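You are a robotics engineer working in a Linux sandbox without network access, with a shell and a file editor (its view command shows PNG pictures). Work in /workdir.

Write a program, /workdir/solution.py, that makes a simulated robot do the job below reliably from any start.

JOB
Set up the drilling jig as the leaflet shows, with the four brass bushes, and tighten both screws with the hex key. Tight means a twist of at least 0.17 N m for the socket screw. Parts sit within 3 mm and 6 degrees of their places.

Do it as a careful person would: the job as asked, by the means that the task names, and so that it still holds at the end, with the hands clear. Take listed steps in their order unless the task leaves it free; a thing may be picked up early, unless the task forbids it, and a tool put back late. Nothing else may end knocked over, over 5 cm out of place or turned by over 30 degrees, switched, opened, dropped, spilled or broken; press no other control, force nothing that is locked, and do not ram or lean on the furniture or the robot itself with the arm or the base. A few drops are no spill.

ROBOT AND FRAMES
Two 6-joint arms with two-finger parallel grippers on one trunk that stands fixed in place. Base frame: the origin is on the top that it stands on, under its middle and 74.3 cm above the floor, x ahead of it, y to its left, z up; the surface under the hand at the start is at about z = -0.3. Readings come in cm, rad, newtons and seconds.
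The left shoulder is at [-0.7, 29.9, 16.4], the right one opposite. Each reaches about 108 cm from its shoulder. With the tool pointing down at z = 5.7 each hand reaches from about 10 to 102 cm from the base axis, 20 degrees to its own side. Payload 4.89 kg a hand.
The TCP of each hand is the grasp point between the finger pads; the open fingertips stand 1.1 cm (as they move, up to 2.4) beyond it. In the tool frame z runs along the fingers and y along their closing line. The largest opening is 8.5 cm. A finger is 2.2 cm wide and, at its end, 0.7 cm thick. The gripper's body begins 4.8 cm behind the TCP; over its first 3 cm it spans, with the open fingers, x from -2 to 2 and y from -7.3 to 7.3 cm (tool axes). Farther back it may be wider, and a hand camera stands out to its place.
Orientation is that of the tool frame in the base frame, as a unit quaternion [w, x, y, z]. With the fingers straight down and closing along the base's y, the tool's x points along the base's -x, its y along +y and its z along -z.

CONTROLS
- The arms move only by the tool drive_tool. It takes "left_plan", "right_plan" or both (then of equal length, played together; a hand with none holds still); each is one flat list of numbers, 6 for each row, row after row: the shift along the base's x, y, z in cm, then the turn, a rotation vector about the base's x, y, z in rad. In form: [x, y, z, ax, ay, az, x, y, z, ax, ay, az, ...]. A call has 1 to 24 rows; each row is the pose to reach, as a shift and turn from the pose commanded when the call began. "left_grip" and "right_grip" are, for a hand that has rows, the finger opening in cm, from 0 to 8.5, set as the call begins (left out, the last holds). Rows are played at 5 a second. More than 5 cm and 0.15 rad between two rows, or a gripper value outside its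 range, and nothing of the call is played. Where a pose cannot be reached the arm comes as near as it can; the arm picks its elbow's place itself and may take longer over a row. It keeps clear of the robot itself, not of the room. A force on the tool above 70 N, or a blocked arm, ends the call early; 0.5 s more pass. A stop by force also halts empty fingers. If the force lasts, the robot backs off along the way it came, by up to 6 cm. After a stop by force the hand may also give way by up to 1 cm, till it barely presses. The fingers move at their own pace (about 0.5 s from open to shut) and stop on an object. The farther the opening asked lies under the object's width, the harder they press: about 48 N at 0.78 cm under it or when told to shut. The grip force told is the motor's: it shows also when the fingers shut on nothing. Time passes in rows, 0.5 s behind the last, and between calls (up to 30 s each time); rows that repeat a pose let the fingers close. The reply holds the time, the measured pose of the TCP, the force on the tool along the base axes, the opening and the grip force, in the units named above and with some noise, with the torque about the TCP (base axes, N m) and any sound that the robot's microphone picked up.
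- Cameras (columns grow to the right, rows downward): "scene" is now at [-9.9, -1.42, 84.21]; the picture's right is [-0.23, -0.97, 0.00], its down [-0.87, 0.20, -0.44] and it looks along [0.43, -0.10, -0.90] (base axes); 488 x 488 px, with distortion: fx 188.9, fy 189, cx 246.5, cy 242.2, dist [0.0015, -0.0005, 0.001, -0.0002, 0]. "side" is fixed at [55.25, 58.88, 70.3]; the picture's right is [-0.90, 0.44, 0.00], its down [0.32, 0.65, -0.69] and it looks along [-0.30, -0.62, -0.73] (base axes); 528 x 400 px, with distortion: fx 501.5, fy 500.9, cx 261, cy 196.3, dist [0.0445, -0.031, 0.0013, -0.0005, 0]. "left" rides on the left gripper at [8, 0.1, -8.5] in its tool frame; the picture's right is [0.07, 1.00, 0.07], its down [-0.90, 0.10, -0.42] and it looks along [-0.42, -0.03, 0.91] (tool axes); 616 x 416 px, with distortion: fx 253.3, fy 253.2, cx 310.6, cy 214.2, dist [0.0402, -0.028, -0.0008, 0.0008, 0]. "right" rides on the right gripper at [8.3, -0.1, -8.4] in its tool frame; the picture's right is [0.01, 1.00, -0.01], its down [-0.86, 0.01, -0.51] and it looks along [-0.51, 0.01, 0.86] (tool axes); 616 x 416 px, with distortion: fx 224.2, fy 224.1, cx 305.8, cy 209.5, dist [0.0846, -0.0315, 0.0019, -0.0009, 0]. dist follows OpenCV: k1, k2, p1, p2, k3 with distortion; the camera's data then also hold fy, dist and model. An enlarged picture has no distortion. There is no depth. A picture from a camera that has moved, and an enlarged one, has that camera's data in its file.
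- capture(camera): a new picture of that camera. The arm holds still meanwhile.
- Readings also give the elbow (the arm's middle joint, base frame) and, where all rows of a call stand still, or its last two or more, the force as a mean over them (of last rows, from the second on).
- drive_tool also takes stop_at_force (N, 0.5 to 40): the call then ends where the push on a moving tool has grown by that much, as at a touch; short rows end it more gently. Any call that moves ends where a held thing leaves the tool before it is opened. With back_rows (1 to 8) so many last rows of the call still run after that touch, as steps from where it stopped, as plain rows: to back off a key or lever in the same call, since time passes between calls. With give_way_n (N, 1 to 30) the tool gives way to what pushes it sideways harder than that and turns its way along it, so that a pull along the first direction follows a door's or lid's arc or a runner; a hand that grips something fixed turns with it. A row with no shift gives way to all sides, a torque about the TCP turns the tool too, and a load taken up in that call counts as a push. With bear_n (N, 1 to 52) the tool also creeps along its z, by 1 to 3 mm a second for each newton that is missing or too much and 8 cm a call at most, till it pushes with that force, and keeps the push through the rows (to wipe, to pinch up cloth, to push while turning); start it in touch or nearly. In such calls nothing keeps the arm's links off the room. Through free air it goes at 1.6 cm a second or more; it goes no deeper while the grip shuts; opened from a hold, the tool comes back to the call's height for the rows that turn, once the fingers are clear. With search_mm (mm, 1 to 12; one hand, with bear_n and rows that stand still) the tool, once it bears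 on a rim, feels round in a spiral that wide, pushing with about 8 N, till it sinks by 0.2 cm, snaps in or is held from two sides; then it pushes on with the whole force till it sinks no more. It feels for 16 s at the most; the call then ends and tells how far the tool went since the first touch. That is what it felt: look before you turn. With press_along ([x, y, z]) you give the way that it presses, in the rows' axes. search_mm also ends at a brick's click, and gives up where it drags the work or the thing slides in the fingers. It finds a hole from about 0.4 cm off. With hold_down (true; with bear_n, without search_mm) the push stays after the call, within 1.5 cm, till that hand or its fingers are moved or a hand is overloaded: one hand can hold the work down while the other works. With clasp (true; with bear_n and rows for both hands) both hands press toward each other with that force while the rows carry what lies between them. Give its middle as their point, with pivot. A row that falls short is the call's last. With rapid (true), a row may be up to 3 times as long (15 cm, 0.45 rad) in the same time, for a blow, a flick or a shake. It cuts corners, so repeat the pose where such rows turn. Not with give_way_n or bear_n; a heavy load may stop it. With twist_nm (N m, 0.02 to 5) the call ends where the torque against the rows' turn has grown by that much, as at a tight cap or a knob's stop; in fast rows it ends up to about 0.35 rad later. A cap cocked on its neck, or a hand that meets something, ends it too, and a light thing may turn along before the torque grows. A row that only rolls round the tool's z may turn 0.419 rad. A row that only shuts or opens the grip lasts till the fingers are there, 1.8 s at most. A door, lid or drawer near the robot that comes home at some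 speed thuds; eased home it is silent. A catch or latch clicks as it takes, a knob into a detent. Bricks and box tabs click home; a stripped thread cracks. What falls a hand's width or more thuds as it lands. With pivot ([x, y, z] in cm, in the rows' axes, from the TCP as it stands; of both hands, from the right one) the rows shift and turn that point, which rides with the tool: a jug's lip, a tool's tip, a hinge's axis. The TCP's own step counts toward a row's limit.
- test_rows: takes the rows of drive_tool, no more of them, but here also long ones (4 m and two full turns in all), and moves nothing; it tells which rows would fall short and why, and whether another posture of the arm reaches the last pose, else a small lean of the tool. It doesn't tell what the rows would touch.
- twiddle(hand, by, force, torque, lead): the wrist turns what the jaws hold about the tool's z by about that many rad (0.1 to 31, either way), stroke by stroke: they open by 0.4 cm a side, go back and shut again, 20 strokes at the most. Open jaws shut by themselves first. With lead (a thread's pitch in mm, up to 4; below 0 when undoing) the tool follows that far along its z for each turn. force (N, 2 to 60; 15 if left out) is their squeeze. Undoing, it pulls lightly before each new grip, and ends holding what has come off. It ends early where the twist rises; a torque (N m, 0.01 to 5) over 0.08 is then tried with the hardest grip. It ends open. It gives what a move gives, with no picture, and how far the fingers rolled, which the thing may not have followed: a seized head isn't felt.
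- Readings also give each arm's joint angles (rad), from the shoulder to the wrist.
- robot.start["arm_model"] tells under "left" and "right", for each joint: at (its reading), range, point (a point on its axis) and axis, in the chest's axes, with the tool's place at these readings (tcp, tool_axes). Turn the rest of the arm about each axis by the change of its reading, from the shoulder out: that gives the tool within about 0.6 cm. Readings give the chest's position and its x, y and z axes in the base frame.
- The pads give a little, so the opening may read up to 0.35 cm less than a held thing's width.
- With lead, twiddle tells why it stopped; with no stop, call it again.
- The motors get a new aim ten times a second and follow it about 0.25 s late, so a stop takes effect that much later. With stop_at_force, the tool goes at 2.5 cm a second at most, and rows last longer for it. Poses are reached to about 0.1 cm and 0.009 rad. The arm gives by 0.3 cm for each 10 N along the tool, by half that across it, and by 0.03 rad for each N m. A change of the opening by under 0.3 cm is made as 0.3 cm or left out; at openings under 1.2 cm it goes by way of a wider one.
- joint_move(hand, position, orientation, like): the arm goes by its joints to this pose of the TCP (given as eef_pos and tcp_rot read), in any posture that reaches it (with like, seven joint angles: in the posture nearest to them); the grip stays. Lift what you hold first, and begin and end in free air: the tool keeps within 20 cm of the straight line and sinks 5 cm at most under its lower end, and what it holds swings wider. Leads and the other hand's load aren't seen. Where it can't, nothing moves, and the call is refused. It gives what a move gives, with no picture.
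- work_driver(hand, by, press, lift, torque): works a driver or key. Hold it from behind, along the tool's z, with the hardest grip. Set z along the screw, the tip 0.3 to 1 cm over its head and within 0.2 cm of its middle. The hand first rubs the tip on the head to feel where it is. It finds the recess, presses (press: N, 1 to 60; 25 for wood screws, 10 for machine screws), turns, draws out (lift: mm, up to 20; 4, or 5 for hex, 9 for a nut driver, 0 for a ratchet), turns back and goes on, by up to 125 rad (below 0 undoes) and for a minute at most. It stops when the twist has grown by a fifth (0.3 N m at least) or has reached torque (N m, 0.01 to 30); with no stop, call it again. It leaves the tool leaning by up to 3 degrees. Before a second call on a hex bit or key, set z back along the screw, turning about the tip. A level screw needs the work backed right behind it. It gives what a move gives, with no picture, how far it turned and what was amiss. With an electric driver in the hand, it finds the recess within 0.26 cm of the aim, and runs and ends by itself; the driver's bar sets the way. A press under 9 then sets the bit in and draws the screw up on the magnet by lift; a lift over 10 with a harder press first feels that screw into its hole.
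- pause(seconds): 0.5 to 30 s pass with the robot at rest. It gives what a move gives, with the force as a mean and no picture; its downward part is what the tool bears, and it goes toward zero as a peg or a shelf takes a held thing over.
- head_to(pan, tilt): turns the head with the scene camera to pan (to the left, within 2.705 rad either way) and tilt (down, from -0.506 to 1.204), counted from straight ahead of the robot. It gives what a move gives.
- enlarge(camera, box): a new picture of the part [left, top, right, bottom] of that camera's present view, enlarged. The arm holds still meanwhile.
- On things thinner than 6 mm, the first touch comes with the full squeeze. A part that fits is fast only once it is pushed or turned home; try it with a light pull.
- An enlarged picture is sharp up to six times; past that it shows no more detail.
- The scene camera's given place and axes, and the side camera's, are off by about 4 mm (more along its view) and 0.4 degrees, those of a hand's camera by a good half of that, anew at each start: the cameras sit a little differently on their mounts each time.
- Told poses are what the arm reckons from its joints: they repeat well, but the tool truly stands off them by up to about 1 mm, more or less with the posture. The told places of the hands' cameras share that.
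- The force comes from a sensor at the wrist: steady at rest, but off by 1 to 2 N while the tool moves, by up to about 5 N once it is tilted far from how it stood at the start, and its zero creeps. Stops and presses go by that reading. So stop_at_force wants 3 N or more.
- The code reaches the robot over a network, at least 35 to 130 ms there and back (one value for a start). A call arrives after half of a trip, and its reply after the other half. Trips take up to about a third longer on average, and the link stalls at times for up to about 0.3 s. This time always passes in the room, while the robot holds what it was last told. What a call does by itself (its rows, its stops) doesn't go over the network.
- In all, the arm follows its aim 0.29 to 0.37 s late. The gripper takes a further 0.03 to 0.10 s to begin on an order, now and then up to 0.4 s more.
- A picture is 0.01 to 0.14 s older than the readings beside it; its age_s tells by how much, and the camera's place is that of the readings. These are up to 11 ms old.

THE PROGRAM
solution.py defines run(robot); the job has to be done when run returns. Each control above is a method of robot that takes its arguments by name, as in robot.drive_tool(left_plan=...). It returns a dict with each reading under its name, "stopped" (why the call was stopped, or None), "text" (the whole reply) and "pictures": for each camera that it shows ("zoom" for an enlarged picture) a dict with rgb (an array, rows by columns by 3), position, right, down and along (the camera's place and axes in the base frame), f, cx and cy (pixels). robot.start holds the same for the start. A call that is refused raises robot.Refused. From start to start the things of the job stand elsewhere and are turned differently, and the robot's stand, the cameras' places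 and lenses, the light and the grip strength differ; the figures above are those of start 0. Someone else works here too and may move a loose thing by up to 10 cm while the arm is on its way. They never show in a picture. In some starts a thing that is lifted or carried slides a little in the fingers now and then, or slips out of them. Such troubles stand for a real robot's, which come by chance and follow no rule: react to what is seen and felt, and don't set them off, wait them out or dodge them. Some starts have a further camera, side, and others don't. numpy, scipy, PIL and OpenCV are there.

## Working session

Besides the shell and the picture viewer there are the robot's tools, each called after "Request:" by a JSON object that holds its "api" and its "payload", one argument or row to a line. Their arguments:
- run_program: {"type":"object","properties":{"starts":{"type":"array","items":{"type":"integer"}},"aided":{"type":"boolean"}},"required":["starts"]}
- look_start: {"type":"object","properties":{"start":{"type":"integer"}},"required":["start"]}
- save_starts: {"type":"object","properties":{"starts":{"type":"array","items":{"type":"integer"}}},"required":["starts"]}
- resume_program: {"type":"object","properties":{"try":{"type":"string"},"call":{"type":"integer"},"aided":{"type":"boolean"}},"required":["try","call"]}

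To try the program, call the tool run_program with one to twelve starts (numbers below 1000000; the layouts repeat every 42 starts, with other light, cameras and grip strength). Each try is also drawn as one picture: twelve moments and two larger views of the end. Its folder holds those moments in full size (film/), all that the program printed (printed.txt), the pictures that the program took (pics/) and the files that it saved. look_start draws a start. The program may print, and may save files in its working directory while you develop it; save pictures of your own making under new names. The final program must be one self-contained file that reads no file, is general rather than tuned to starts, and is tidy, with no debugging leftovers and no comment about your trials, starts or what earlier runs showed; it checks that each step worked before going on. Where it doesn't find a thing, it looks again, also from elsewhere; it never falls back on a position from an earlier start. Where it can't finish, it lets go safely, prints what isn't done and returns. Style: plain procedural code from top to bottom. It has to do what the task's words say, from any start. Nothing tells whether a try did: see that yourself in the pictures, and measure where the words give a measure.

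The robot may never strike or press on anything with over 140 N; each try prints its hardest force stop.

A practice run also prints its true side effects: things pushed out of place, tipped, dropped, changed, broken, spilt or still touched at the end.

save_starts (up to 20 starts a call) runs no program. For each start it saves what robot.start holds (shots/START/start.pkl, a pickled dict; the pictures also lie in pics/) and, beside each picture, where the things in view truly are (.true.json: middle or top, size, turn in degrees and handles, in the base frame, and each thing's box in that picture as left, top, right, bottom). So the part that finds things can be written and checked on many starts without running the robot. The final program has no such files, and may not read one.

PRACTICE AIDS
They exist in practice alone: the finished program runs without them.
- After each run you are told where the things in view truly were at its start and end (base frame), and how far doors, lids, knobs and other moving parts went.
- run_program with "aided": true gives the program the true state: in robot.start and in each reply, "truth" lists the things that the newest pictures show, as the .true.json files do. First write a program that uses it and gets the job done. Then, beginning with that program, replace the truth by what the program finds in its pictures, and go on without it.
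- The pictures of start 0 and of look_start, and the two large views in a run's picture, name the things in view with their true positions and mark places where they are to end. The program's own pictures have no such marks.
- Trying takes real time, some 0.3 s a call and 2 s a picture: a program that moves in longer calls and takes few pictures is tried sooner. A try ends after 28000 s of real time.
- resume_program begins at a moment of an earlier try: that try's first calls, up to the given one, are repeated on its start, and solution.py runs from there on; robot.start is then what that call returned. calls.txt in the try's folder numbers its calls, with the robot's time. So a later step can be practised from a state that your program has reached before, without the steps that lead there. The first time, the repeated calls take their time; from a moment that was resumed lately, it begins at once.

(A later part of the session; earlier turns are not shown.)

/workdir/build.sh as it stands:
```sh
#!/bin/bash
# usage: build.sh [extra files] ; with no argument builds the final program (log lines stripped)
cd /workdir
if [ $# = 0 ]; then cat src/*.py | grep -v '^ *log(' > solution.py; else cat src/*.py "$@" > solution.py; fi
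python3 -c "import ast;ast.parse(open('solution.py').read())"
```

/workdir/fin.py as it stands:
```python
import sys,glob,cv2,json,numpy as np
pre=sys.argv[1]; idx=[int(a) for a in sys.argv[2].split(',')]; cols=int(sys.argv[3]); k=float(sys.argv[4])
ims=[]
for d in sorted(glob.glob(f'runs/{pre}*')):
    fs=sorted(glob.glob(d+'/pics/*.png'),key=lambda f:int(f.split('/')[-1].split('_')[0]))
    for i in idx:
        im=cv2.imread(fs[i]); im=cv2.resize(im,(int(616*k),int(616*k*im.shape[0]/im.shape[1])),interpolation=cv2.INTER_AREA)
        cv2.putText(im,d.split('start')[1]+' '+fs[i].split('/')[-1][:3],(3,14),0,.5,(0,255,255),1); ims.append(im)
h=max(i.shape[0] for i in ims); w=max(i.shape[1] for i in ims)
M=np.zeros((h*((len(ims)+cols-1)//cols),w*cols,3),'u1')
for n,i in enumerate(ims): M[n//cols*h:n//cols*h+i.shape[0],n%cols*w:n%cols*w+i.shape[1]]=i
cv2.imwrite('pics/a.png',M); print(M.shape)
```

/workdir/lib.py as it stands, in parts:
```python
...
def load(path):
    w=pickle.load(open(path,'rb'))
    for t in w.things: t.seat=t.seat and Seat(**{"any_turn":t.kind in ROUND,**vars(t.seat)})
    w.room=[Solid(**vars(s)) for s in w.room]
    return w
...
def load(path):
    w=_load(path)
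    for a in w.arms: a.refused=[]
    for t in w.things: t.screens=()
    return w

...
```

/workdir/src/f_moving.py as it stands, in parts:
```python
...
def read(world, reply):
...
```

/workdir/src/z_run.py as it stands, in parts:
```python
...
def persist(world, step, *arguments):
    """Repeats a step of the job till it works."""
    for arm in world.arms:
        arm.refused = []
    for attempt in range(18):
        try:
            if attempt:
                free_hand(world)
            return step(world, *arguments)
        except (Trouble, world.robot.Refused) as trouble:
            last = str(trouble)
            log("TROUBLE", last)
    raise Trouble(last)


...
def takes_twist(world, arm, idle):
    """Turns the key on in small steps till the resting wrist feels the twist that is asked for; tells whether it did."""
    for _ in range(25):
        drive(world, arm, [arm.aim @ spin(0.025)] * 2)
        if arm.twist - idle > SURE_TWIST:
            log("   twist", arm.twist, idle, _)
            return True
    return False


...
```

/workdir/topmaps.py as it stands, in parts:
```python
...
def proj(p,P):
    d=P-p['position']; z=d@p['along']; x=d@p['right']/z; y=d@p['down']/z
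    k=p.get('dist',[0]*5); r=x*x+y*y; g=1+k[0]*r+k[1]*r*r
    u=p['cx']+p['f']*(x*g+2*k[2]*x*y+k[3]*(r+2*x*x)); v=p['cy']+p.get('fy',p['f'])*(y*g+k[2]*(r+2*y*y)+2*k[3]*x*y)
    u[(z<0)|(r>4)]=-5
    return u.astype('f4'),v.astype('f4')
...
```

View /workdir/pics/a.png

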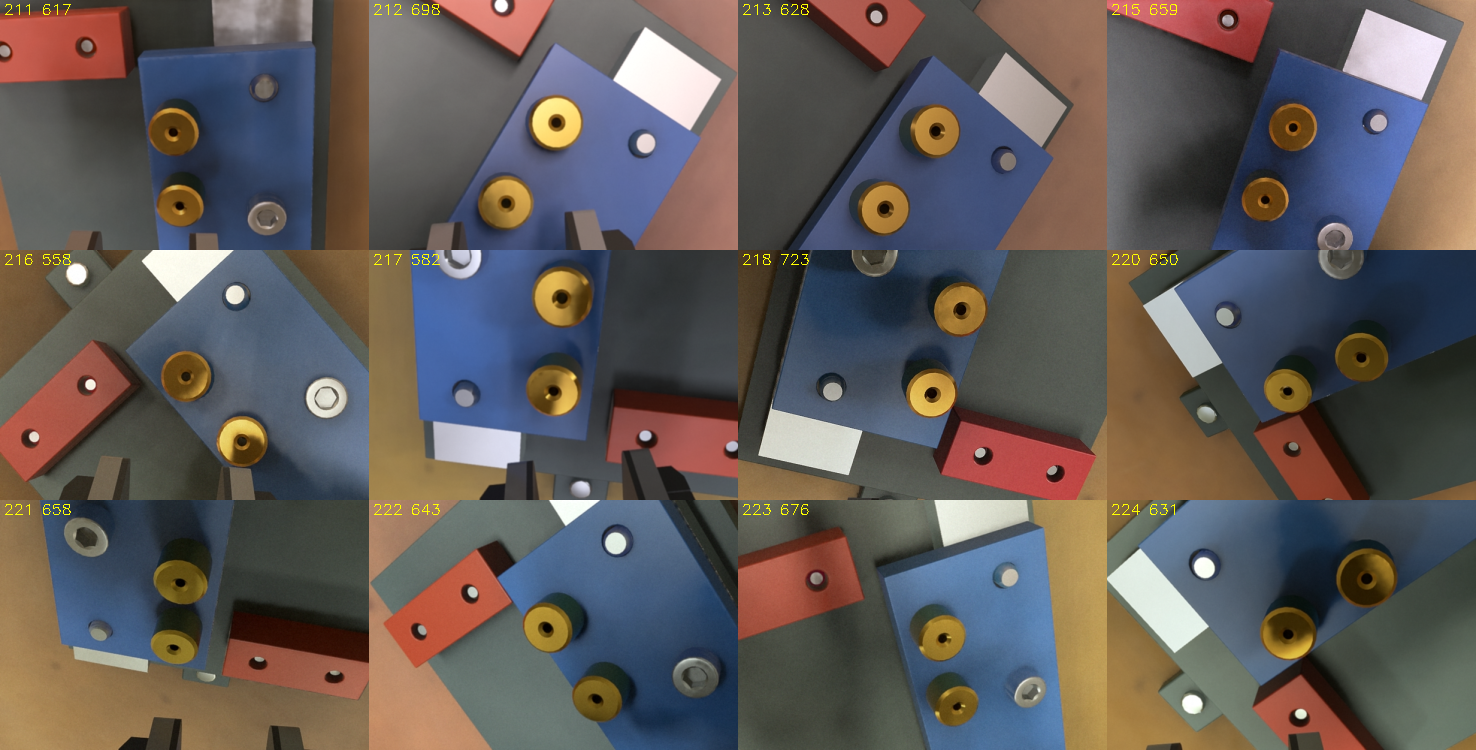

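```bash
cd /workdir && ls runs/052_start211/pics | grep png | head -16 | tr '\n' ' '; cat runs/052_start211/pics/$(ls runs/052_start211/pics | grep json | sed -n 6p); cat > leaf.py <<'E'
import glob,json,cv2,numpy as np
L={211:([55.3,-0.5,12.4]),213:([60.9,6.9,12.6]),215:[46.7,-1.4,13.2],216:[49.7,.2,14],217:[54.6,-8,13.3],218:[52.8,-4.1,12.4],220:[52,-5.1,14.1],221:[58.5,19.8,12.2],222:[56.8,-7.2,12.6],223:[54.3,-10.2,11.6],224:[57.1,10.6,13.6]}
ims=[]
for s,p in L.items():
    best=None
    for f in sorted(glob.glob(f'runs/052_start{s}/pics/*.json')):
        j=json.load(open(f)); im=None
        d=np.array(p)-j['position']; z=d@j['along']
        if z<10: continue
        u=j['cx']+j['f']*(d@j['right'])/z; v=j['cy']+j['f']*(d@j['down'])/z; r=j['f']*16/z
        im=cv2.imread(f[:-4]+'png'); h,w=im.shape[:2]
        if u-r*.9>0 and u+r*.9<w and v-r*.7>0 and v+r*.7<h and (not best or r>best[0]): best=r,u,v,im,f
    r,u,v,im,f=best
    c=im[max(0,int(v-r*.9)):int(v+r*.9),max(0,int(u-r*1.2)):int(u+r*1.2)]
    c=cv2.resize(c,(400,300),interpolation=cv2.INTER_CUBIC); cv2.putText(c,str(s),(3,14),0,.5,(0,0,255),1); ims.append(c); print(s,f,r)
ims.append(0*ims[0])
cv2.imwrite('pics/a.png',np.vstack([np.hstack(ims[i:i+4]) for i in (0,4,8)]))
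E
python3 leaf.py
```

```text
000_left.png 000_right.png 000_scene.png 000_side.png 011_scene.png 012_zoom.png 013_zoom.png 014_zoom.png 015_zoom.png 016_zoom.png 017_zoom.png 024_zoom.png 027_zoom.png 031_zoom.png 038_zoom.png 041_zoom.png {"position": [-9.29, 0.27, 84.64], "right": [0.0401, -0.9992, 0.0], "down": [-0.8659, -0.0348, -0.4991], "along": [0.4987, 0.02, -0.8666], "f": 1016.4, "cx": 742.1, "cy": 300.6, "age_s": 0.097}211 runs/052_start211/pics/000_left.json 117.95981207140841
213 runs/052_start213/pics/000_right.json 104.99079920603646
215 runs/052_start215/pics/000_side.json 85.11751020856218
216 runs/052_start216/pics/015_zoom.json 180.12768618575507
217 runs/052_start217/pics/000_left.json 119.38951526145696
218 runs/052_start218/pics/000_left.json 120.9164267096235
220 runs/052_start220/pics/011_scene.json 45.83877519111999
221 runs/052_start221/pics/000_left.json 109.03689322535298
222 runs/052_start222/pics/000_left.json 113.90199872531669
223 runs/052_start223/pics/000_right.json 112.74204214579515
224 runs/052_start224/pics/000_left.json 170.78171416778366
```

View /workdir/pics/a.png

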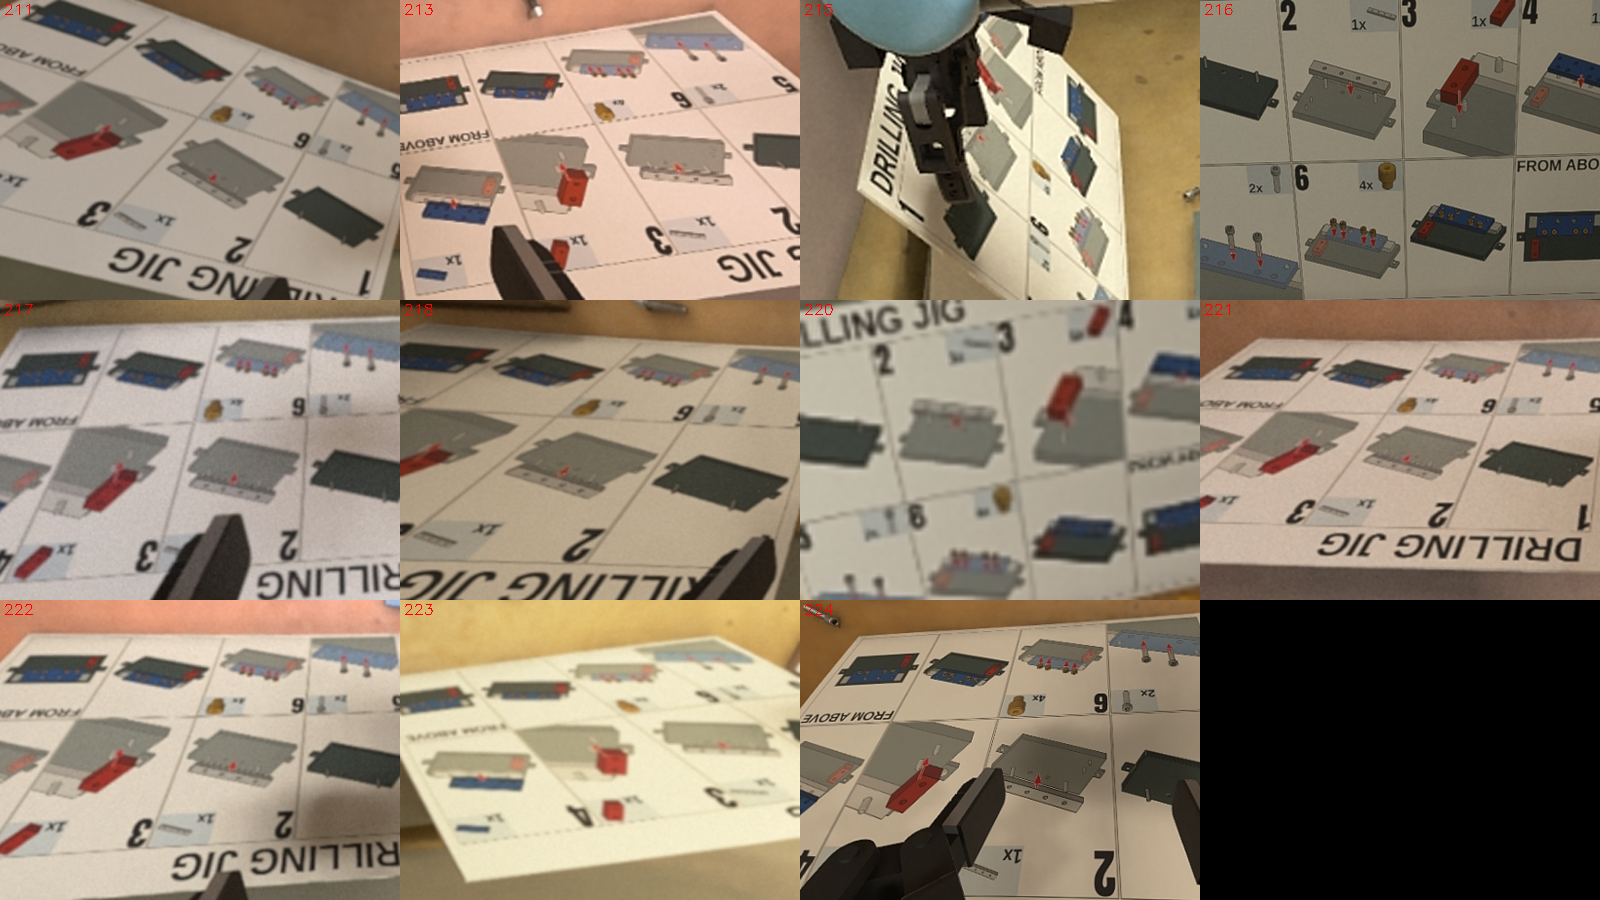

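```bash
cd /workdir && cp solution.py backup/solution_052.py && python3 - <<'E'
p='src/z_run.py'; s=open(p).read()
s=s.replace('''            log("   twist", arm.twist, idle, _)
''','''            print(f"The screw takes a twist of {arm.twist - idle:.2f} N m.")
''')
s=s.replace('''            log("TROUBLE", last)
''','''            print(f"Setback: {last}.")
            log("TROUBLE", last)
''')
open(p,'w').write(s)
E
grep -n "raise Trouble" src/d_arm.py src/f_moving.py src/g_looking.py; sed -n '/^def read/,/^def straight/p' src/f_moving.py
```

```text
src/f_moving.py:45:            raise Trouble(verdict)
src/f_moving.py:48:            raise Trouble(reply["stopped"] or "the arm fell short")
src/f_moving.py:89:    raise Trouble("no clear way for the arm")
src/g_looking.py:74:        raise Trouble(f"the {arm.hand} hand reaches nothing to check its camera on")
src/g_looking.py:94:        raise Trouble(f"the {arm.hand} camera's pictures don't agree")
src/g_looking.py:120:    raise Trouble(f"no hand can look at the {thing.kind}")
src/g_looking.py:176:    raise Trouble(f"the {thing.kind} is not where it was seen")
src/g_looking.py:213:    raise Trouble(f"no {kind} is to be seen")
src/g_looking.py:230:        raise Trouble("the jig is not to be seen")
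def read(world, reply):
    for arm in world.arms:
        w, *xyz = reply[arm.hand + "_tcp_rot"]
        arm.T = pose(reply[arm.hand + "_eef_pos"], Rotation.from_quat([*xyz, w]).as_rotvec())
        arm.q = np.delete(reply[arm.hand + "_joint angles"], 2)
        arm.opening = min(reply[arm.hand + "_opening"], 8.5)
        arm.twist = reply[arm.hand + "_torque"][2]
        if arm.held:
            arm.held.T = arm.T @ arm.grip
    return reply


def plan_for(arm, poses):
    return {arm.hand + "_plan": np.concatenate([step_between(arm.aim, T) for T in poses]).tolist()}


def drive(world, arm, poses, **options):
    """Plays poses as rows. Rows count from the pose last commanded, so that is kept track of as the arm's aim."""
    reply = read(world, world.robot.drive_tool(**plan_for(arm, poses), **options))
    miss = step_between(poses[-1], arm.T)
    arrived = not reply["stopped"] and "bear_n" not in options and norm(miss) < 0.15
    arm.aim = stepped(poses[-1], miss / 4) if arrived else arm.T
    return reply


def straight(A, B, stride=2.0):
```

```bash
cd /workdir && sed -n 28,140p src/f_moving.py; ./build.sh; diff solution.py backup/solution_052.py
```

```text
    arm.aim = stepped(poses[-1], miss / 4) if arrived else arm.T
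    return reply


def straight(A, B, stride=2.0):
    step = step_between(A, B)
    count = min(int(max(norm(step[:3]) / stride, norm(step[3:]) / 0.1)) + 1, 23)
    return [stepped(A, step * k / count) for k in range(1, count + 1)]


def follow(world, arm, poses):
    for first in range(0, len(poses), 23):
        part = poses[first:first + 23]
        verdict = world.robot.test_rows(**plan_for(arm, part))["text"]
        short = re.search(r"fall short\D*(\d+)", verdict)
        if short:
            arm.refused.append(np.nan_to_num(joints_for(arm.hand, part[int(short[1]) - 1])))
            raise Trouble(verdict)
        reply = drive(world, arm, part + part[-1:])
        if reply["stopped"] or norm(step_between(arm.T, part[-1])) > 1:
            raise Trouble(reply["stopped"] or "the arm fell short")


def shift_to(world, arm, T):
    follow(world, arm, straight(arm.T, T))


def feel_to(world, arm, T, force=8, stride=0.5):
    """Goes straight to a pose but stops at a touch; tells whether it got there."""
    return not drive(world, arm, straight(arm.T, T, stride), stop_at_force=force)["stopped"]


def set_fingers(world, arm, opening):
    drive(world, arm, [arm.aim] * 3, **{arm.hand + "_grip": float(np.clip(opening, 0, 8.5))})


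def joint_rows(hand, waypoints, pace=1.0):
    rows = []
    for a, b in zip(waypoints, waypoints[1:]):
        T = arm_links(hand, np.linspace(a, b, 31))[0]
        steps = np.array([step_between(A, B) for A, B in zip(T, T[1:])])
        count = int(30 / pace * max(norm(steps[:, :3], axis=1).max() / 4, norm(steps[:, 3:], axis=1).max() / 0.125)) + 1
        rows += list(arm_links(hand, np.linspace(a, b, count + 1)[1:])[0])
    return rows


def load_balls(thing, grip):
    return thing_balls(new_thing(thing.kind, grip, thing.scale))


def tool_balls(arm):
    return np.vstack([hand_balls(arm.opening)] + ([load_balls(arm.held, arm.grip)] if arm.held else []))


def travel(world, arm, q):
    """Takes an arm to a posture by a clear way, slowly if it carries something."""
    for _ in range(0 if np.isnan(q).any() else 4):
        waypoints = route(world, arm, q, tool_balls(arm))
        if waypoints is not None:
            arm.trail += list(waypoints[1:])
            return follow(world, arm, joint_rows(arm.hand, waypoints, 0.55 if arm.held else 1))
    raise Trouble("no clear way for the arm")


def fold_up(world, arm):
    """Takes an arm up over its own foot, before anything is known about the room."""
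    upright = np.r_[arm.q[0], UPRIGHT[1:5], arm.q[5]]
    inward = np.r_[max(arm.q[0], 0.2), upright[1:5], 0]
    folded = np.r_[max(arm.q[0], 0.7), PARKED[1:]]
    lifted = raised(arm.T, 8)
    follow(world, arm, straight(arm.T, lifted, 4) + straight(lifted, arm_links(arm.hand, upright)[0][0], 4)
           + joint_rows(arm.hand, [upright, inward, folded, PARKED]))


def park(world, *arms):
    for arm in arms:
        if np.abs(arm.q - PARKED).max() > 0.1:
            travel(world, arm, PARKED)


1702d1701
<             print(f"Setback: {last}.")
1729d1727
<             print(f"The screw takes a twist of {arm.twist - idle:.2f} N m.")
```

Request:
{"api": "run_program", "payload": {
  "starts": [1028,1029,1030,1031,1032,1033,1034,1035,1036,1038,1039,1040],
  "aided": false
}}

```text
start 1028: the program ran to its end; ended at 1256 s after 701 calls; force stops 0; side effects: none; picture: runs/053_start1028/film.png
truly, at the start (base frame, cm): jig fence middle [51.2, 32.4, 0.2], turned -50.0 degrees; side stop middle [17.8, 16.2, 0.3], turned -154.0 degrees; bush plate middle [25.9, 32.9, 0.1], turned -76.0 degrees; brass bush middle [20.1, -19.9, 3.7], turned -72.0 degrees; brass bush middle [19.8, -24.1, 3.7], turned 28.0 degrees; brass bush middle [19.4, -28.3, 3.7], turned 169.0 degrees; brass bush middle [19.1, -32.5, 3.7], turned 16.0 degrees; socket screw middle [40.9, -40.4, 0.0], turned 47.0 degrees; socket screw middle [7.7, -22.1, 0.0], turned 81.0 degrees; leaflet middle [50.6, -10.0, 12.9], turned -82.0 degrees; hex key middle [31.9, -24.0, 5.8], turned -94.0 degrees; black bush middle [25.0, -24.5, 3.7], turned -94.0 degrees; bush holder middle [25.4, -26.6, 1.6], turned -94.0 degrees; black bush middle [25.3, -20.3, 3.7], turned -94.0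 degrees
truly, at the end (base frame, cm): jig fence middle [32.6, -1.4, 2.1], turned 86.0 degrees; side stop middle [25.2, 7.4, 2.2], turned -93.0 degrees; bush plate middle [31.4, -1.3, 3.4], turned -93.0 degrees; brass bush middle [29.8, 2.0, 4.1], turned 163.0 degrees; brass bush middle [29.5, -4.3, 4.1], turned 113.0 degrees; brass bush middle [29.9, 4.8, 4.1], turned 15.0 degrees; brass bush middle [29.2, -7.1, 4.1], turned -149.0 degrees; socket screw middle [32.5, -3.7, 2.7], turned 90.0 degrees; socket screw middle [32.7, 0.9, 2.7], turned -92.0 degrees
Setback: stopped in row 7 (left hand): the held thing left the tool; the commanded pose is now the measured one.
Setback: stopped in row 24 (right hand): the held thing left the tool; the commanded pose is now the measured one.
The screw takes a twist of 0.30 N m.
The screw takes a twist of 0.47 N m.
Setback: stopped in row 24 (right hand): the held thing left the tool; the commanded pose is now the measured one.
Setback: no hand can look at the bush.
The jig is set up and both screws are tight.

start 1029: the program ran to its end; ended at 1209 s after 663 calls; force stops 0; side effects: none; picture: runs/053_start1029/film.png
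truly, at the start (base frame, cm): jig fence middle [37.3, -18.7, 0.2], turned -87.0 degrees; side stop middle [19.9, -36.8, 0.3], turned 87.0 degrees; bush plate middle [26.2, -4.3, 0.1], turned -120.0 degrees; brass bush middle [15.2, -64.3, 3.7], turned -13.0 degrees; brass bush middle [16.4, -68.2, 3.7], turned 23.0 degrees; brass bush middle [17.6, -72.2, 3.7], turned 12.0 degrees; brass bush middle [18.8, -76.1, 3.7], turned 5.0 degrees; socket screw middle [40.9, -61.6, 0.0], turned -25.0 degrees; socket screw middle [20.9, -45.9, 0.0], turned 42.0 degrees; hex key middle [27.4, -63.7, 5.7], turned -73.0 degrees; black bush middle [21.3, -66.7, 3.7], turned -73.0 degrees; bush holder middle [22.4, -68.5, 1.5], turned -73.0 degrees; black bush middle [20.1, -62.7, 3.7], turned -73.0 degrees; cabinet leg middle [34.7, 20.7, 5.3], turned -88.0 degrees; leaflet middle [58.9, -39.7, 13.0], turned -94.0 degrees
truly, at the end (base frame, cm): jig fence middle [35.8, -40.7, 2.1], turned -89.0 degrees; side stop middle [27.8, -32.6, 2.2], turned -88.0 degrees; bush plate middle [34.6, -40.7, 3.4], turned -88.0 degrees; brass bush middle [32.8, -37.7, 4.1], turned 61.0 degrees; brass bush middle [33.0, -43.8, 4.1], turned 94.0 degrees; brass bush middle [32.7, -34.9, 4.1], turned 117.0 degrees; brass bush middle [33.0, -46.6, 4.1], turned 109.0 degrees; socket screw middle [35.9, -42.9, 2.7], turned 44.0 degrees; socket screw middle [35.7, -38.3, 2.7], turned 88.0 degrees
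Setback: stopped in row 9 (left hand): the held thing left the tool; the commanded pose is now the measured one.
The screw takes a twist of 0.45 N m.
The screw takes a twist of 0.48 N m.
The jig is set up and both screws are tight.

start 1030: the program ran to its end; ended at 1015 s after 571 calls; force stops 0; side effects: none; picture: runs/053_start1030/film.png
truly, at the start (base frame, cm): jig fence middle [32.9, -27.7, -0.3], turned -117.0 degrees; side stop middle [12.2, -69.8, -0.2], turned -80.0 degrees; bush plate middle [15.4, -21.3, -0.4], turned -106.0 degrees; brass bush middle [20.8, -79.1, 3.0], turned 78.0 degrees; brass bush middle [21.5, -83.0, 3.0], turned 46.0 degrees; brass bush middle [22.1, -86.8, 3.0], turned 54.0 degrees; brass bush middle [22.8, -90.7, 3.0], turned -107.0 degrees; socket screw middle [7.7, -98.5, -0.5], turned -163.0 degrees; socket screw middle [0.7, -80.6, -0.5], turned -175.0 degrees; hex key middle [32.5, -80.1, 4.9], turned -81.0 degrees; black bush middle [26.3, -82.2, 3.0], turned -81.0 degrees; bush holder middle [27.2, -84.0, 1.0], turned -81.0 degrees; black bush middle [25.7, -78.3, 3.0], turned -81.0 degrees; cabinet leg middle [33.6, 3.2, 4.4], turned -93.0 degrees; leaflet middle [59.5, 9.2, 12.4], turned -93.0 degrees; cabinet leg middle [34.0, 11.8, 4.4], turned -93.0 degrees
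truly, at the end (base frame, cm): jig fence middle [30.1, -58.4, 1.5], turned 87.0 degrees; side stop middle [23.2, -50.2, 1.6], turned 88.0 degrees; bush plate middle [28.9, -58.4, 2.7], turned -93.0 degrees; brass bush middle [27.4, -55.4, 3.4], turned -173.0 degrees; brass bush middle [27.1, -61.2, 3.4], turned -56.0 degrees; brass bush middle [27.5, -52.8, 3.4], turned 101.0 degrees; brass bush middle [27.0, -63.9, 3.4], turned 2.0 degrees; socket screw middle [30.0, -60.6, 2.0], turned 136.0 degrees; socket screw middle [30.2, -56.3, 2.0], turned 103.0 degrees
The screw takes a twist of 0.34 N m.
The screw takes a twist of 0.45 N m.
The jig is set up and both screws are tight.

start 1031: the program ran to its end; ended at 1173 s after 642 calls; force stops 0; side effects: none; picture: runs/053_start1031/film.png
truly, at the start (base frame, cm): jig fence middle [41.1, 30.4, 0.2], turned 167.0 degrees; side stop middle [19.1, -13.6, 0.3], turned 11.0 degrees; bush plate middle [15.0, 18.6, 0.1], turned 24.0 degrees; brass bush middle [22.0, -22.9, 3.6], turned 97.0 degrees; brass bush middle [22.5, -26.8, 3.6], turned -159.0 degrees; brass bush middle [22.9, -30.8, 3.6], turned 58.0 degrees; brass bush middle [23.3, -34.8, 3.6], turned 149.0 degrees; socket screw middle [23.9, -42.4, 0.0], turned -57.0 degrees; socket screw middle [39.1, -18.3, 0.0], turned -110.0 degrees; leaflet middle [53.1, -3.6, 12.4], turned -90.0 degrees; hex key middle [33.8, -24.6, 5.5], turned -84.0 degrees; black bush middle [27.5, -26.3, 3.6], turned -84.0 degrees; bush holder middle [28.2, -28.2, 1.5], turned -84.0 degrees; black bush middle [27.0, -22.3, 3.6], turned -84.0 degrees
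truly, at the end (base frame, cm): jig fence middle [35.2, -0.4, 2.0], turned -88.0 degrees; side stop middle [27.5, 7.2, 2.1], turned -88.0 degrees; bush plate middle [34.0, -0.5, 3.3], turned -88.0 degrees; brass bush middle [32.2, 2.4, 3.9], turned -162.0 degrees; brass bush middle [32.5, -3.5, 3.9], turned -134.0 degrees; brass bush middle [32.2, 5.1, 3.9], turned -113.0 degrees; brass bush middle [32.5, -6.3, 3.9], turned -81.0 degrees; socket screw middle [35.1, 1.7, 2.6], turned -76.0 degrees; socket screw middle [35.3, -2.7, 2.6], turned -86.0 degrees
The screw takes a twist of 0.49 N m.
The screw takes a twist of 0.43 N m.
The jig is set up and both screws are tight.

start 1032: the program ran to its end; ended at 1043 s after 676 calls; force stops 0; side effects: none; picture: runs/053_start1032/film.png
truly, at the start (base frame, cm): jig fence middle [12.7, 16.8, 0.7], turned -179.0 degrees; side stop middle [41.2, -1.0, 0.8], turned 164.0 degrees; bush plate middle [15.4, 29.2, 0.6], turned 3.0 degrees; brass bush middle [28.2, -16.7, 4.3], turned 72.0 degrees; brass bush middle [28.5, -21.1, 4.3], turned -82.0 degrees; brass bush middle [28.8, -25.4, 4.3], turned -123.0 degrees; brass bush middle [29.2, -29.7, 4.3], turned -72.0 degrees; socket screw middle [14.5, -15.1, 0.5], turned -81.0 degrees; socket screw middle [6.8, -9.0, 0.5], turned 154.0 degrees; leaflet middle [58.6, 5.7, 13.1], turned -84.0 degrees; hex key middle [40.8, -19.0, 6.4], turned -86.0 degrees; black bush middle [33.5, -16.3, 4.3], turned -86.0 degrees
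truly, at the end (base frame, cm): jig fence middle [35.3, 2.3, 2.6], turned 95.0 degrees; side stop middle [26.6, 10.3, 2.7], turned 94.0 degrees; bush plate middle [34.1, 2.2, 4.0], turned -85.0 degrees; brass bush middle [32.0, 5.3, 4.7], turned -122.0 degrees; brass bush middle [32.5, -1.1, 4.7], turned 43.0 degrees; brass bush middle [31.8, 8.2, 4.7], turned -48.0 degrees; brass bush middle [32.8, -4.0, 4.7], turned 33.0 degrees; socket screw middle [35.1, 4.7, 3.3], turned -142.0 degrees; socket screw middle [35.5, -0.1, 3.3], turned 43.0 degrees
Setback: the jig is not where it was seen.
Setback: stopped in row 9 (right hand): the held thing left the tool; the commanded pose is now the measured one.
Setback: stopped in row 9 (right hand): the held thing left the tool; the commanded pose is now the measured one.
Setback: the screw did not come up.
Setback: stopped in row 5 (right hand): the held thing left the tool; the commanded pose is now the measured one.
The screw takes a twist of 0.29 N m.
The screw takes a twist of 0.53 N m.
The jig is set up and both screws are tight.

start 1033: the program ran to its end; ended at 837 s after 534 calls; force stops 0; side effects: none; picture: runs/053_start1033/film.png
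truly, at the start (base frame, cm): jig fence middle [47.5, 32.1, 0.2], turned 69.0 degrees; side stop middle [40.1, 10.4, 0.3], turned -156.0 degrees; bush plate middle [19.4, 24.6, 0.1], turned -74.0 degrees; brass bush middle [23.6, -26.1, 3.5], turned 101.0 degrees; brass bush middle [23.5, -30.1, 3.5], turned -172.0 degrees; brass bush middle [23.3, -34.0, 3.5], turned -77.0 degrees; brass bush middle [23.2, -37.9, 3.5], turned -174.0 degrees; socket screw middle [22.1, -45.8, 0.0], turned -136.0 degrees; socket screw middle [22.4, -10.9, 0.0], turned -172.0 degrees; leaflet middle [55.0, -5.7, 12.7], turned -100.0 degrees; hex key middle [34.8, -29.6, 5.4], turned -92.0 degrees; black bush middle [28.4, -30.3, 3.5], turned -92.0 degrees; bush holder middle [28.8, -32.3, 1.5], turned -92.0 degrees; black bush middle [28.6, -26.3, 3.5], turned -92.0 degrees
truly, at the end (base frame, cm): jig fence middle [35.2, -8.7, 2.0], turned 85.0 degrees; side stop middle [28.5, -0.1, 2.1], turned -95.0 degrees; bush plate middle [34.0, -8.6, 3.2], turned -95.0 degrees; brass bush middle [32.6, -5.5, 3.9], turned -126.0 degrees; brass bush middle [32.1, -11.3, 3.9], turned 140.0 degrees; brass bush middle [32.8, -2.9, 3.9], turned -155.0 degrees; brass bush middle [31.9, -14.0, 3.9], turned -100.0 degrees; socket screw middle [35.0, -10.8, 2.5], turned -174.0 degrees; socket screw middle [35.4, -6.5, 2.5], turned 152.0 degrees
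The screw takes a twist of 0.31 N m.
The screw takes a twist of 0.47 N m.
The jig is set up and both screws are tight.

start 1034: the program ran to its end; ended at 854 s after 537 calls; force stops 0; side effects: none; picture: runs/053_start1034/film.png
truly, at the start (base frame, cm): jig fence middle [27.3, 27.9, 0.2], turned 88.0 degrees; side stop middle [2.8, 24.5, 0.3], turned 30.0 degrees; bush plate middle [22.3, 44.9, 0.1], turned -12.0 degrees; brass bush middle [29.9, -21.3, 3.7], turned -12.0 degrees; brass bush middle [28.7, -25.2, 3.7], turned 89.0 degrees; brass bush middle [27.5, -29.2, 3.7], turned -56.0 degrees; brass bush middle [26.2, -33.1, 3.7], turned 133.0 degrees; socket screw middle [6.9, -19.0, 0.0], turned 117.0 degrees; socket screw middle [17.3, -32.6, 0.0], turned -107.0 degrees; leaflet middle [54.8, 9.0, 12.3], turned -77.0 degrees; hex key middle [40.3, -27.7, 5.7], turned -107.0 degrees; black bush middle [33.6, -26.7, 3.7], turned -107.0 degrees; black bush middle [34.8, -22.8, 3.7], turned -107.0 degrees; bush holder middle [33.5, -28.9, 1.5], turned -107.0 degrees
truly, at the end (base frame, cm): jig fence middle [32.7, 1.6, 2.1], turned 92.0 degrees; side stop middle [24.6, 9.5, 2.2], turned 93.0 degrees; bush plate middle [31.5, 1.5, 3.4], turned -88.0 degrees; brass bush middle [29.6, 4.5, 4.1], turned 7.0 degrees; brass bush middle [29.9, -1.6, 4.1], turned 93.0 degrees; brass bush middle [29.5, 7.2, 4.1], turned 7.0 degrees; brass bush middle [29.9, -4.4, 4.1], turned -13.0 degrees; socket screw middle [32.6, 3.8, 2.7], turned 72.0 degrees; socket screw middle [32.8, -0.7, 2.7], turned -46.0 degrees
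The screw takes a twist of 0.48 N m.
The screw takes a twist of 0.52 N m.
The jig is set up and both screws are tight.

start 1035: the program ran to its end; ended at 972 s after 602 calls; force stops 0; side effects: none; picture: runs/053_start1035/film.png
truly, at the start (base frame, cm): jig fence middle [22.8, 15.1, 0.7], turned 119.0 degrees; side stop middle [16.7, 0.6, 0.8], turned 109.0 degrees; bush plate middle [40.0, 13.7, 0.6], turned 65.0 degrees; brass bush middle [27.3, -33.4, 4.0], turned 120.0 degrees; brass bush middle [27.8, -37.4, 4.0], turned 8.0 degrees; brass bush middle [28.3, -41.4, 4.0], turned 103.0 degrees; brass bush middle [28.9, -45.4, 4.0], turned -61.0 degrees; socket screw middle [15.3, -55.2, 0.5], turned -94.0 degrees; socket screw middle [22.4, -24.8, 0.5], turned 166.0 degrees; leaflet middle [59.7, -14.7, 12.9], turned -94.0 degrees; hex key middle [39.2, -34.9, 6.0], turned -83.0 degrees; black bush middle [32.3, -32.7, 4.0], turned -83.0 degrees; black bush middle [32.8, -36.7, 4.0], turned -83.0 degrees; bush holder middle [33.6, -38.7, 2.0], turned -83.0 degrees
truly, at the end (base frame, cm): jig fence middle [35.6, -14.8, 2.5], turned 89.0 degrees; side stop middle [28.2, -6.6, 2.6], turned 89.0 degrees; bush plate middle [34.4, -14.8, 3.8], turned -92.0 degrees; brass bush middle [32.8, -11.7, 4.4], turned 20.0 degrees; brass bush middle [32.6, -17.7, 4.4], turned -16.0 degrees; brass bush middle [32.9, -9.1, 4.4], turned 50.0 degrees; brass bush middle [32.6, -20.4, 4.4], turned 49.0 degrees; socket screw middle [35.5, -17.0, 3.1], turned 60.0 degrees; socket screw middle [35.6, -12.6, 3.1], turned -126.0 degrees
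The screw takes a twist of 0.37 N m.
The screw takes a twist of 0.50 N m.
The jig is set up and both screws are tight.

start 1036: the program ran to its end; ended at 1027 s after 561 calls; force stops 0; side effects: none; picture: runs/053_start1036/film.png
truly, at the start (base frame, cm): jig fence middle [28.9, 29.3, 0.7], turned 92.0 degrees; side stop middle [19.2, 19.6, 0.8], turned 158.0 degrees; bush plate middle [36.7, 26.1, 0.6], turned 81.0 degrees; brass bush middle [20.6, -26.7, 4.3], turned -81.0 degrees; brass bush middle [21.2, -30.9, 4.3], turned 10.0 degrees; brass bush middle [21.9, -35.1, 4.3], turned 28.0 degrees; brass bush middle [22.5, -39.4, 4.3], turned 171.0 degrees; socket screw middle [41.9, -7.2, 0.5], turned -15.0 degrees; socket screw middle [30.7, -19.9, 0.5], turned 78.0 degrees; hex key middle [33.2, -28.0, 6.4], turned -81.0 degrees; leaflet middle [58.1, -9.2, 12.6], turned -77.0 degrees; black bush middle [26.5, -30.1, 4.3], turned -81.0 degrees; bush holder middle [27.4, -32.1, 2.1], turned -81.0 degrees; black bush middle [25.9, -25.9, 4.3], turned -81.0 degrees
truly, at the end (base frame, cm): jig fence middle [35.6, -3.2, 2.7], turned 93.0 degrees; side stop middle [27.1, 4.8, 2.8], turned 93.0 degrees; bush plate middle [34.3, -3.3, 4.1], turned -87.0 degrees; brass bush middle [32.3, -0.3, 4.7], turned -12.0 degrees; brass bush middle [32.7, -6.5, 4.7], turned -100.0 degrees; brass bush middle [32.2, 2.6, 4.7], turned 171.0 degrees; brass bush middle [32.8, -9.5, 4.7], turned -135.0 degrees; socket screw middle [35.4, -0.9, 3.3], turned -23.0 degrees; socket screw middle [35.7, -5.6, 3.3], turned -155.0 degrees
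The screw takes a twist of 0.35 N m.
The screw takes a twist of 0.30 N m.
The jig is set up and both screws are tight.

start 1038: the program ran to its end; ended at 883 s after 543 calls; force stops 0; side effects: none; picture: runs/053_start1038/film.png
truly, at the start (base frame, cm): jig fence middle [29.7, 28.4, -0.2], turned 70.0 degrees; side stop middle [3.9, 16.0, -0.1], turned -142.0 degrees; bush plate middle [33.2, 45.7, -0.3], turned 28.0 degrees; brass bush middle [23.4, -12.0, 2.9], turned 25.0 degrees; brass bush middle [21.5, -15.2, 2.9], turned -43.0 degrees; brass bush middle [19.6, -18.5, 2.9], turned 4.0 degrees; brass bush middle [17.7, -21.7, 2.9], turned -177.0 degrees; socket screw middle [8.6, -10.9, -0.4], turned -180.0 degrees; socket screw middle [27.4, -7.4, -0.4], turned -30.0 degrees; leaflet middle [49.2, 8.3, 12.3], turned -98.0 degrees; hex key middle [31.3, -19.8, 4.8], turned -120.0 degrees; leaflet middle [50.8, 77.1, 12.3], turned -89.0 degrees; black bush middle [27.4, -14.3, 2.9], turned -120.0 degrees; cabinet leg middle [25.6, 68.9, 4.8], turned -89.0 degrees; black bush middle [25.5, -17.6, 2.9], turned -120.0 degrees; bush holder middle [25.0, -19.4, 1.0], turned -120.0 degrees
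truly, at the end (base frame, cm): jig fence middle [26.2, 7.5, 1.5], turned 91.0 degrees; side stop middle [19.1, 14.8, 1.6], turned -89.0 degrees; bush plate middle [25.1, 7.4, 2.7], turned -89.0 degrees; brass bush middle [23.4, 10.2, 3.3], turned -125.0 degrees; brass bush middle [23.6, 4.6, 3.3], turned 123.0 degrees; brass bush middle [23.4, 12.7, 3.3], turned 37.0 degrees; brass bush middle [23.7, 2.1, 3.3], turned 49.0 degrees; socket screw middle [26.3, 5.4, 2.0], turned 74.0 degrees; socket screw middle [26.2, 9.6, 2.0], turned -5.0 degrees
The screw takes a twist of 0.35 N m.
The screw takes a twist of 0.31 N m.
The jig is set up and both screws are tight.

start 1039: the program ran to its end; ended at 893 s after 550 calls; force stops 0; side effects: none; picture: runs/053_start1039/film.png
truly, at the start (base frame, cm): jig fence middle [48.7, 31.8, 0.7], turned -43.0 degrees; side stop middle [44.5, 19.2, 0.8], turned 172.0 degrees; bush plate middle [21.8, 30.2, 0.6], turned 82.0 degrees; brass bush middle [16.0, -13.7, 3.9], turned -96.0 degrees; brass bush middle [17.6, -17.2, 3.9], turned 43.0 degrees; brass bush middle [19.3, -20.7, 3.9], turned 61.0 degrees; socket screw middle [25.4, -28.5, 0.5], turned -159.0 degrees; socket screw middle [24.7, -34.5, 0.5], turned -110.0 degrees; hex key middle [27.3, -11.5, 5.8], turned -65.0 degrees; leaflet middle [58.1, 0.5, 12.3], turned -95.0 degrees; black bush middle [22.0, -15.1, 3.9], turned -65.0 degrees; bush holder middle [23.3, -16.6, 1.9], turned -65.0 degrees; black bush middle [20.4, -11.6, 3.9], turned -65.0 degrees
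truly, at the end (base frame, cm): jig fence middle [36.3, 4.7, 2.4], turned 85.0 degrees; side stop middle [29.7, 13.1, 2.5], turned -96.0 degrees; bush plate middle [35.1, 4.8, 3.7], turned -95.0 degrees; brass bush middle [33.8, 7.8, 4.3], turned -52.0 degrees; brass bush middle [33.2, 2.1, 4.3], turned -122.0 degrees; brass bush middle [34.0, 10.4, 4.3], turned -44.0 degrees; brass bush middle [33.0, -0.5, 4.3], turned -137.0 degrees; socket screw middle [36.1, 2.5, 3.0], turned 160.0 degrees; socket screw middle [36.5, 6.8, 3.0], turned -81.0 degrees
Setback: the fingers met something beside the plate.
The screw takes a twist of 0.42 N m.
The screw takes a twist of 0.30 N m.
The jig is set up and both screws are tight.

start 1040: the program ran to its end; ended at 1097 s after 620 calls; force stops 0; side effects: none; picture: runs/053_start1040/film.png
truly, at the start (base frame, cm): jig fence middle [12.2, -19.7, 0.3], turned -142.0 degrees; side stop middle [38.8, -48.6, 0.4], turned -8.0 degrees; bush plate middle [36.5, -18.5, 0.2], turned -18.0 degrees; brass bush middle [24.0, -80.4, 3.4], turned -65.0 degrees; brass bush middle [24.0, -84.1, 3.4], turned -173.0 degrees; brass bush middle [24.1, -87.8, 3.4], turned 110.0 degrees; brass bush middle [24.2, -91.5, 3.4], turned -141.0 degrees; socket screw middle [22.4, -49.9, 0.1], turned 135.0 degrees; socket screw middle [23.1, -65.8, 0.1], turned 118.0 degrees; hex key middle [34.7, -83.0, 5.2], turned -89.0 degrees; black bush middle [28.7, -84.0, 3.4], turned -89.0 degrees; black bush middle [28.6, -80.3, 3.4], turned -89.0 degrees; bush holder middle [29.2, -85.9, 1.5], turned -89.0 degrees; cabinet leg middle [35.4, 8.2, 5.0], turned -90.0 degrees; cabinet leg middle [26.8, 8.3, 5.0], turned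 -90.0 degrees; leaflet middle [61.0, 15.3, 12.3], turned -90.0 degrees
truly, at the end (base frame, cm): jig fence middle [34.3, -53.6, 2.0], turned 90.0 degrees; side stop middle [27.4, -46.1, 2.1], turned 90.0 degrees; bush plate middle [33.1, -53.5, 3.2], turned -91.0 degrees; brass bush middle [31.6, -50.8, 3.8], turned -67.0 degrees; brass bush middle [31.6, -56.3, 3.8], turned 51.0 degrees; brass bush middle [31.7, -48.3, 3.8], turned 168.0 degrees; brass bush middle [31.5, -58.8, 3.8], turned 143.0 degrees; socket screw middle [34.2, -55.6, 2.5], turned -79.0 degrees; socket screw middle [34.3, -51.5, 2.5], turned 83.0 degrees
Setback: the fingers missed the stop.
Setback: the screw is not where it was seen.
Setback: the fingers met something beside the screw.
The screw takes a twist of 0.45 N m.
The screw takes a twist of 0.45 N m.
The jig is set up and both screws are tight.
```

```bash
cd /workdir && python3 fin.py 053 -5 4 0.6
```

```text
(750, 1476, 3)
```

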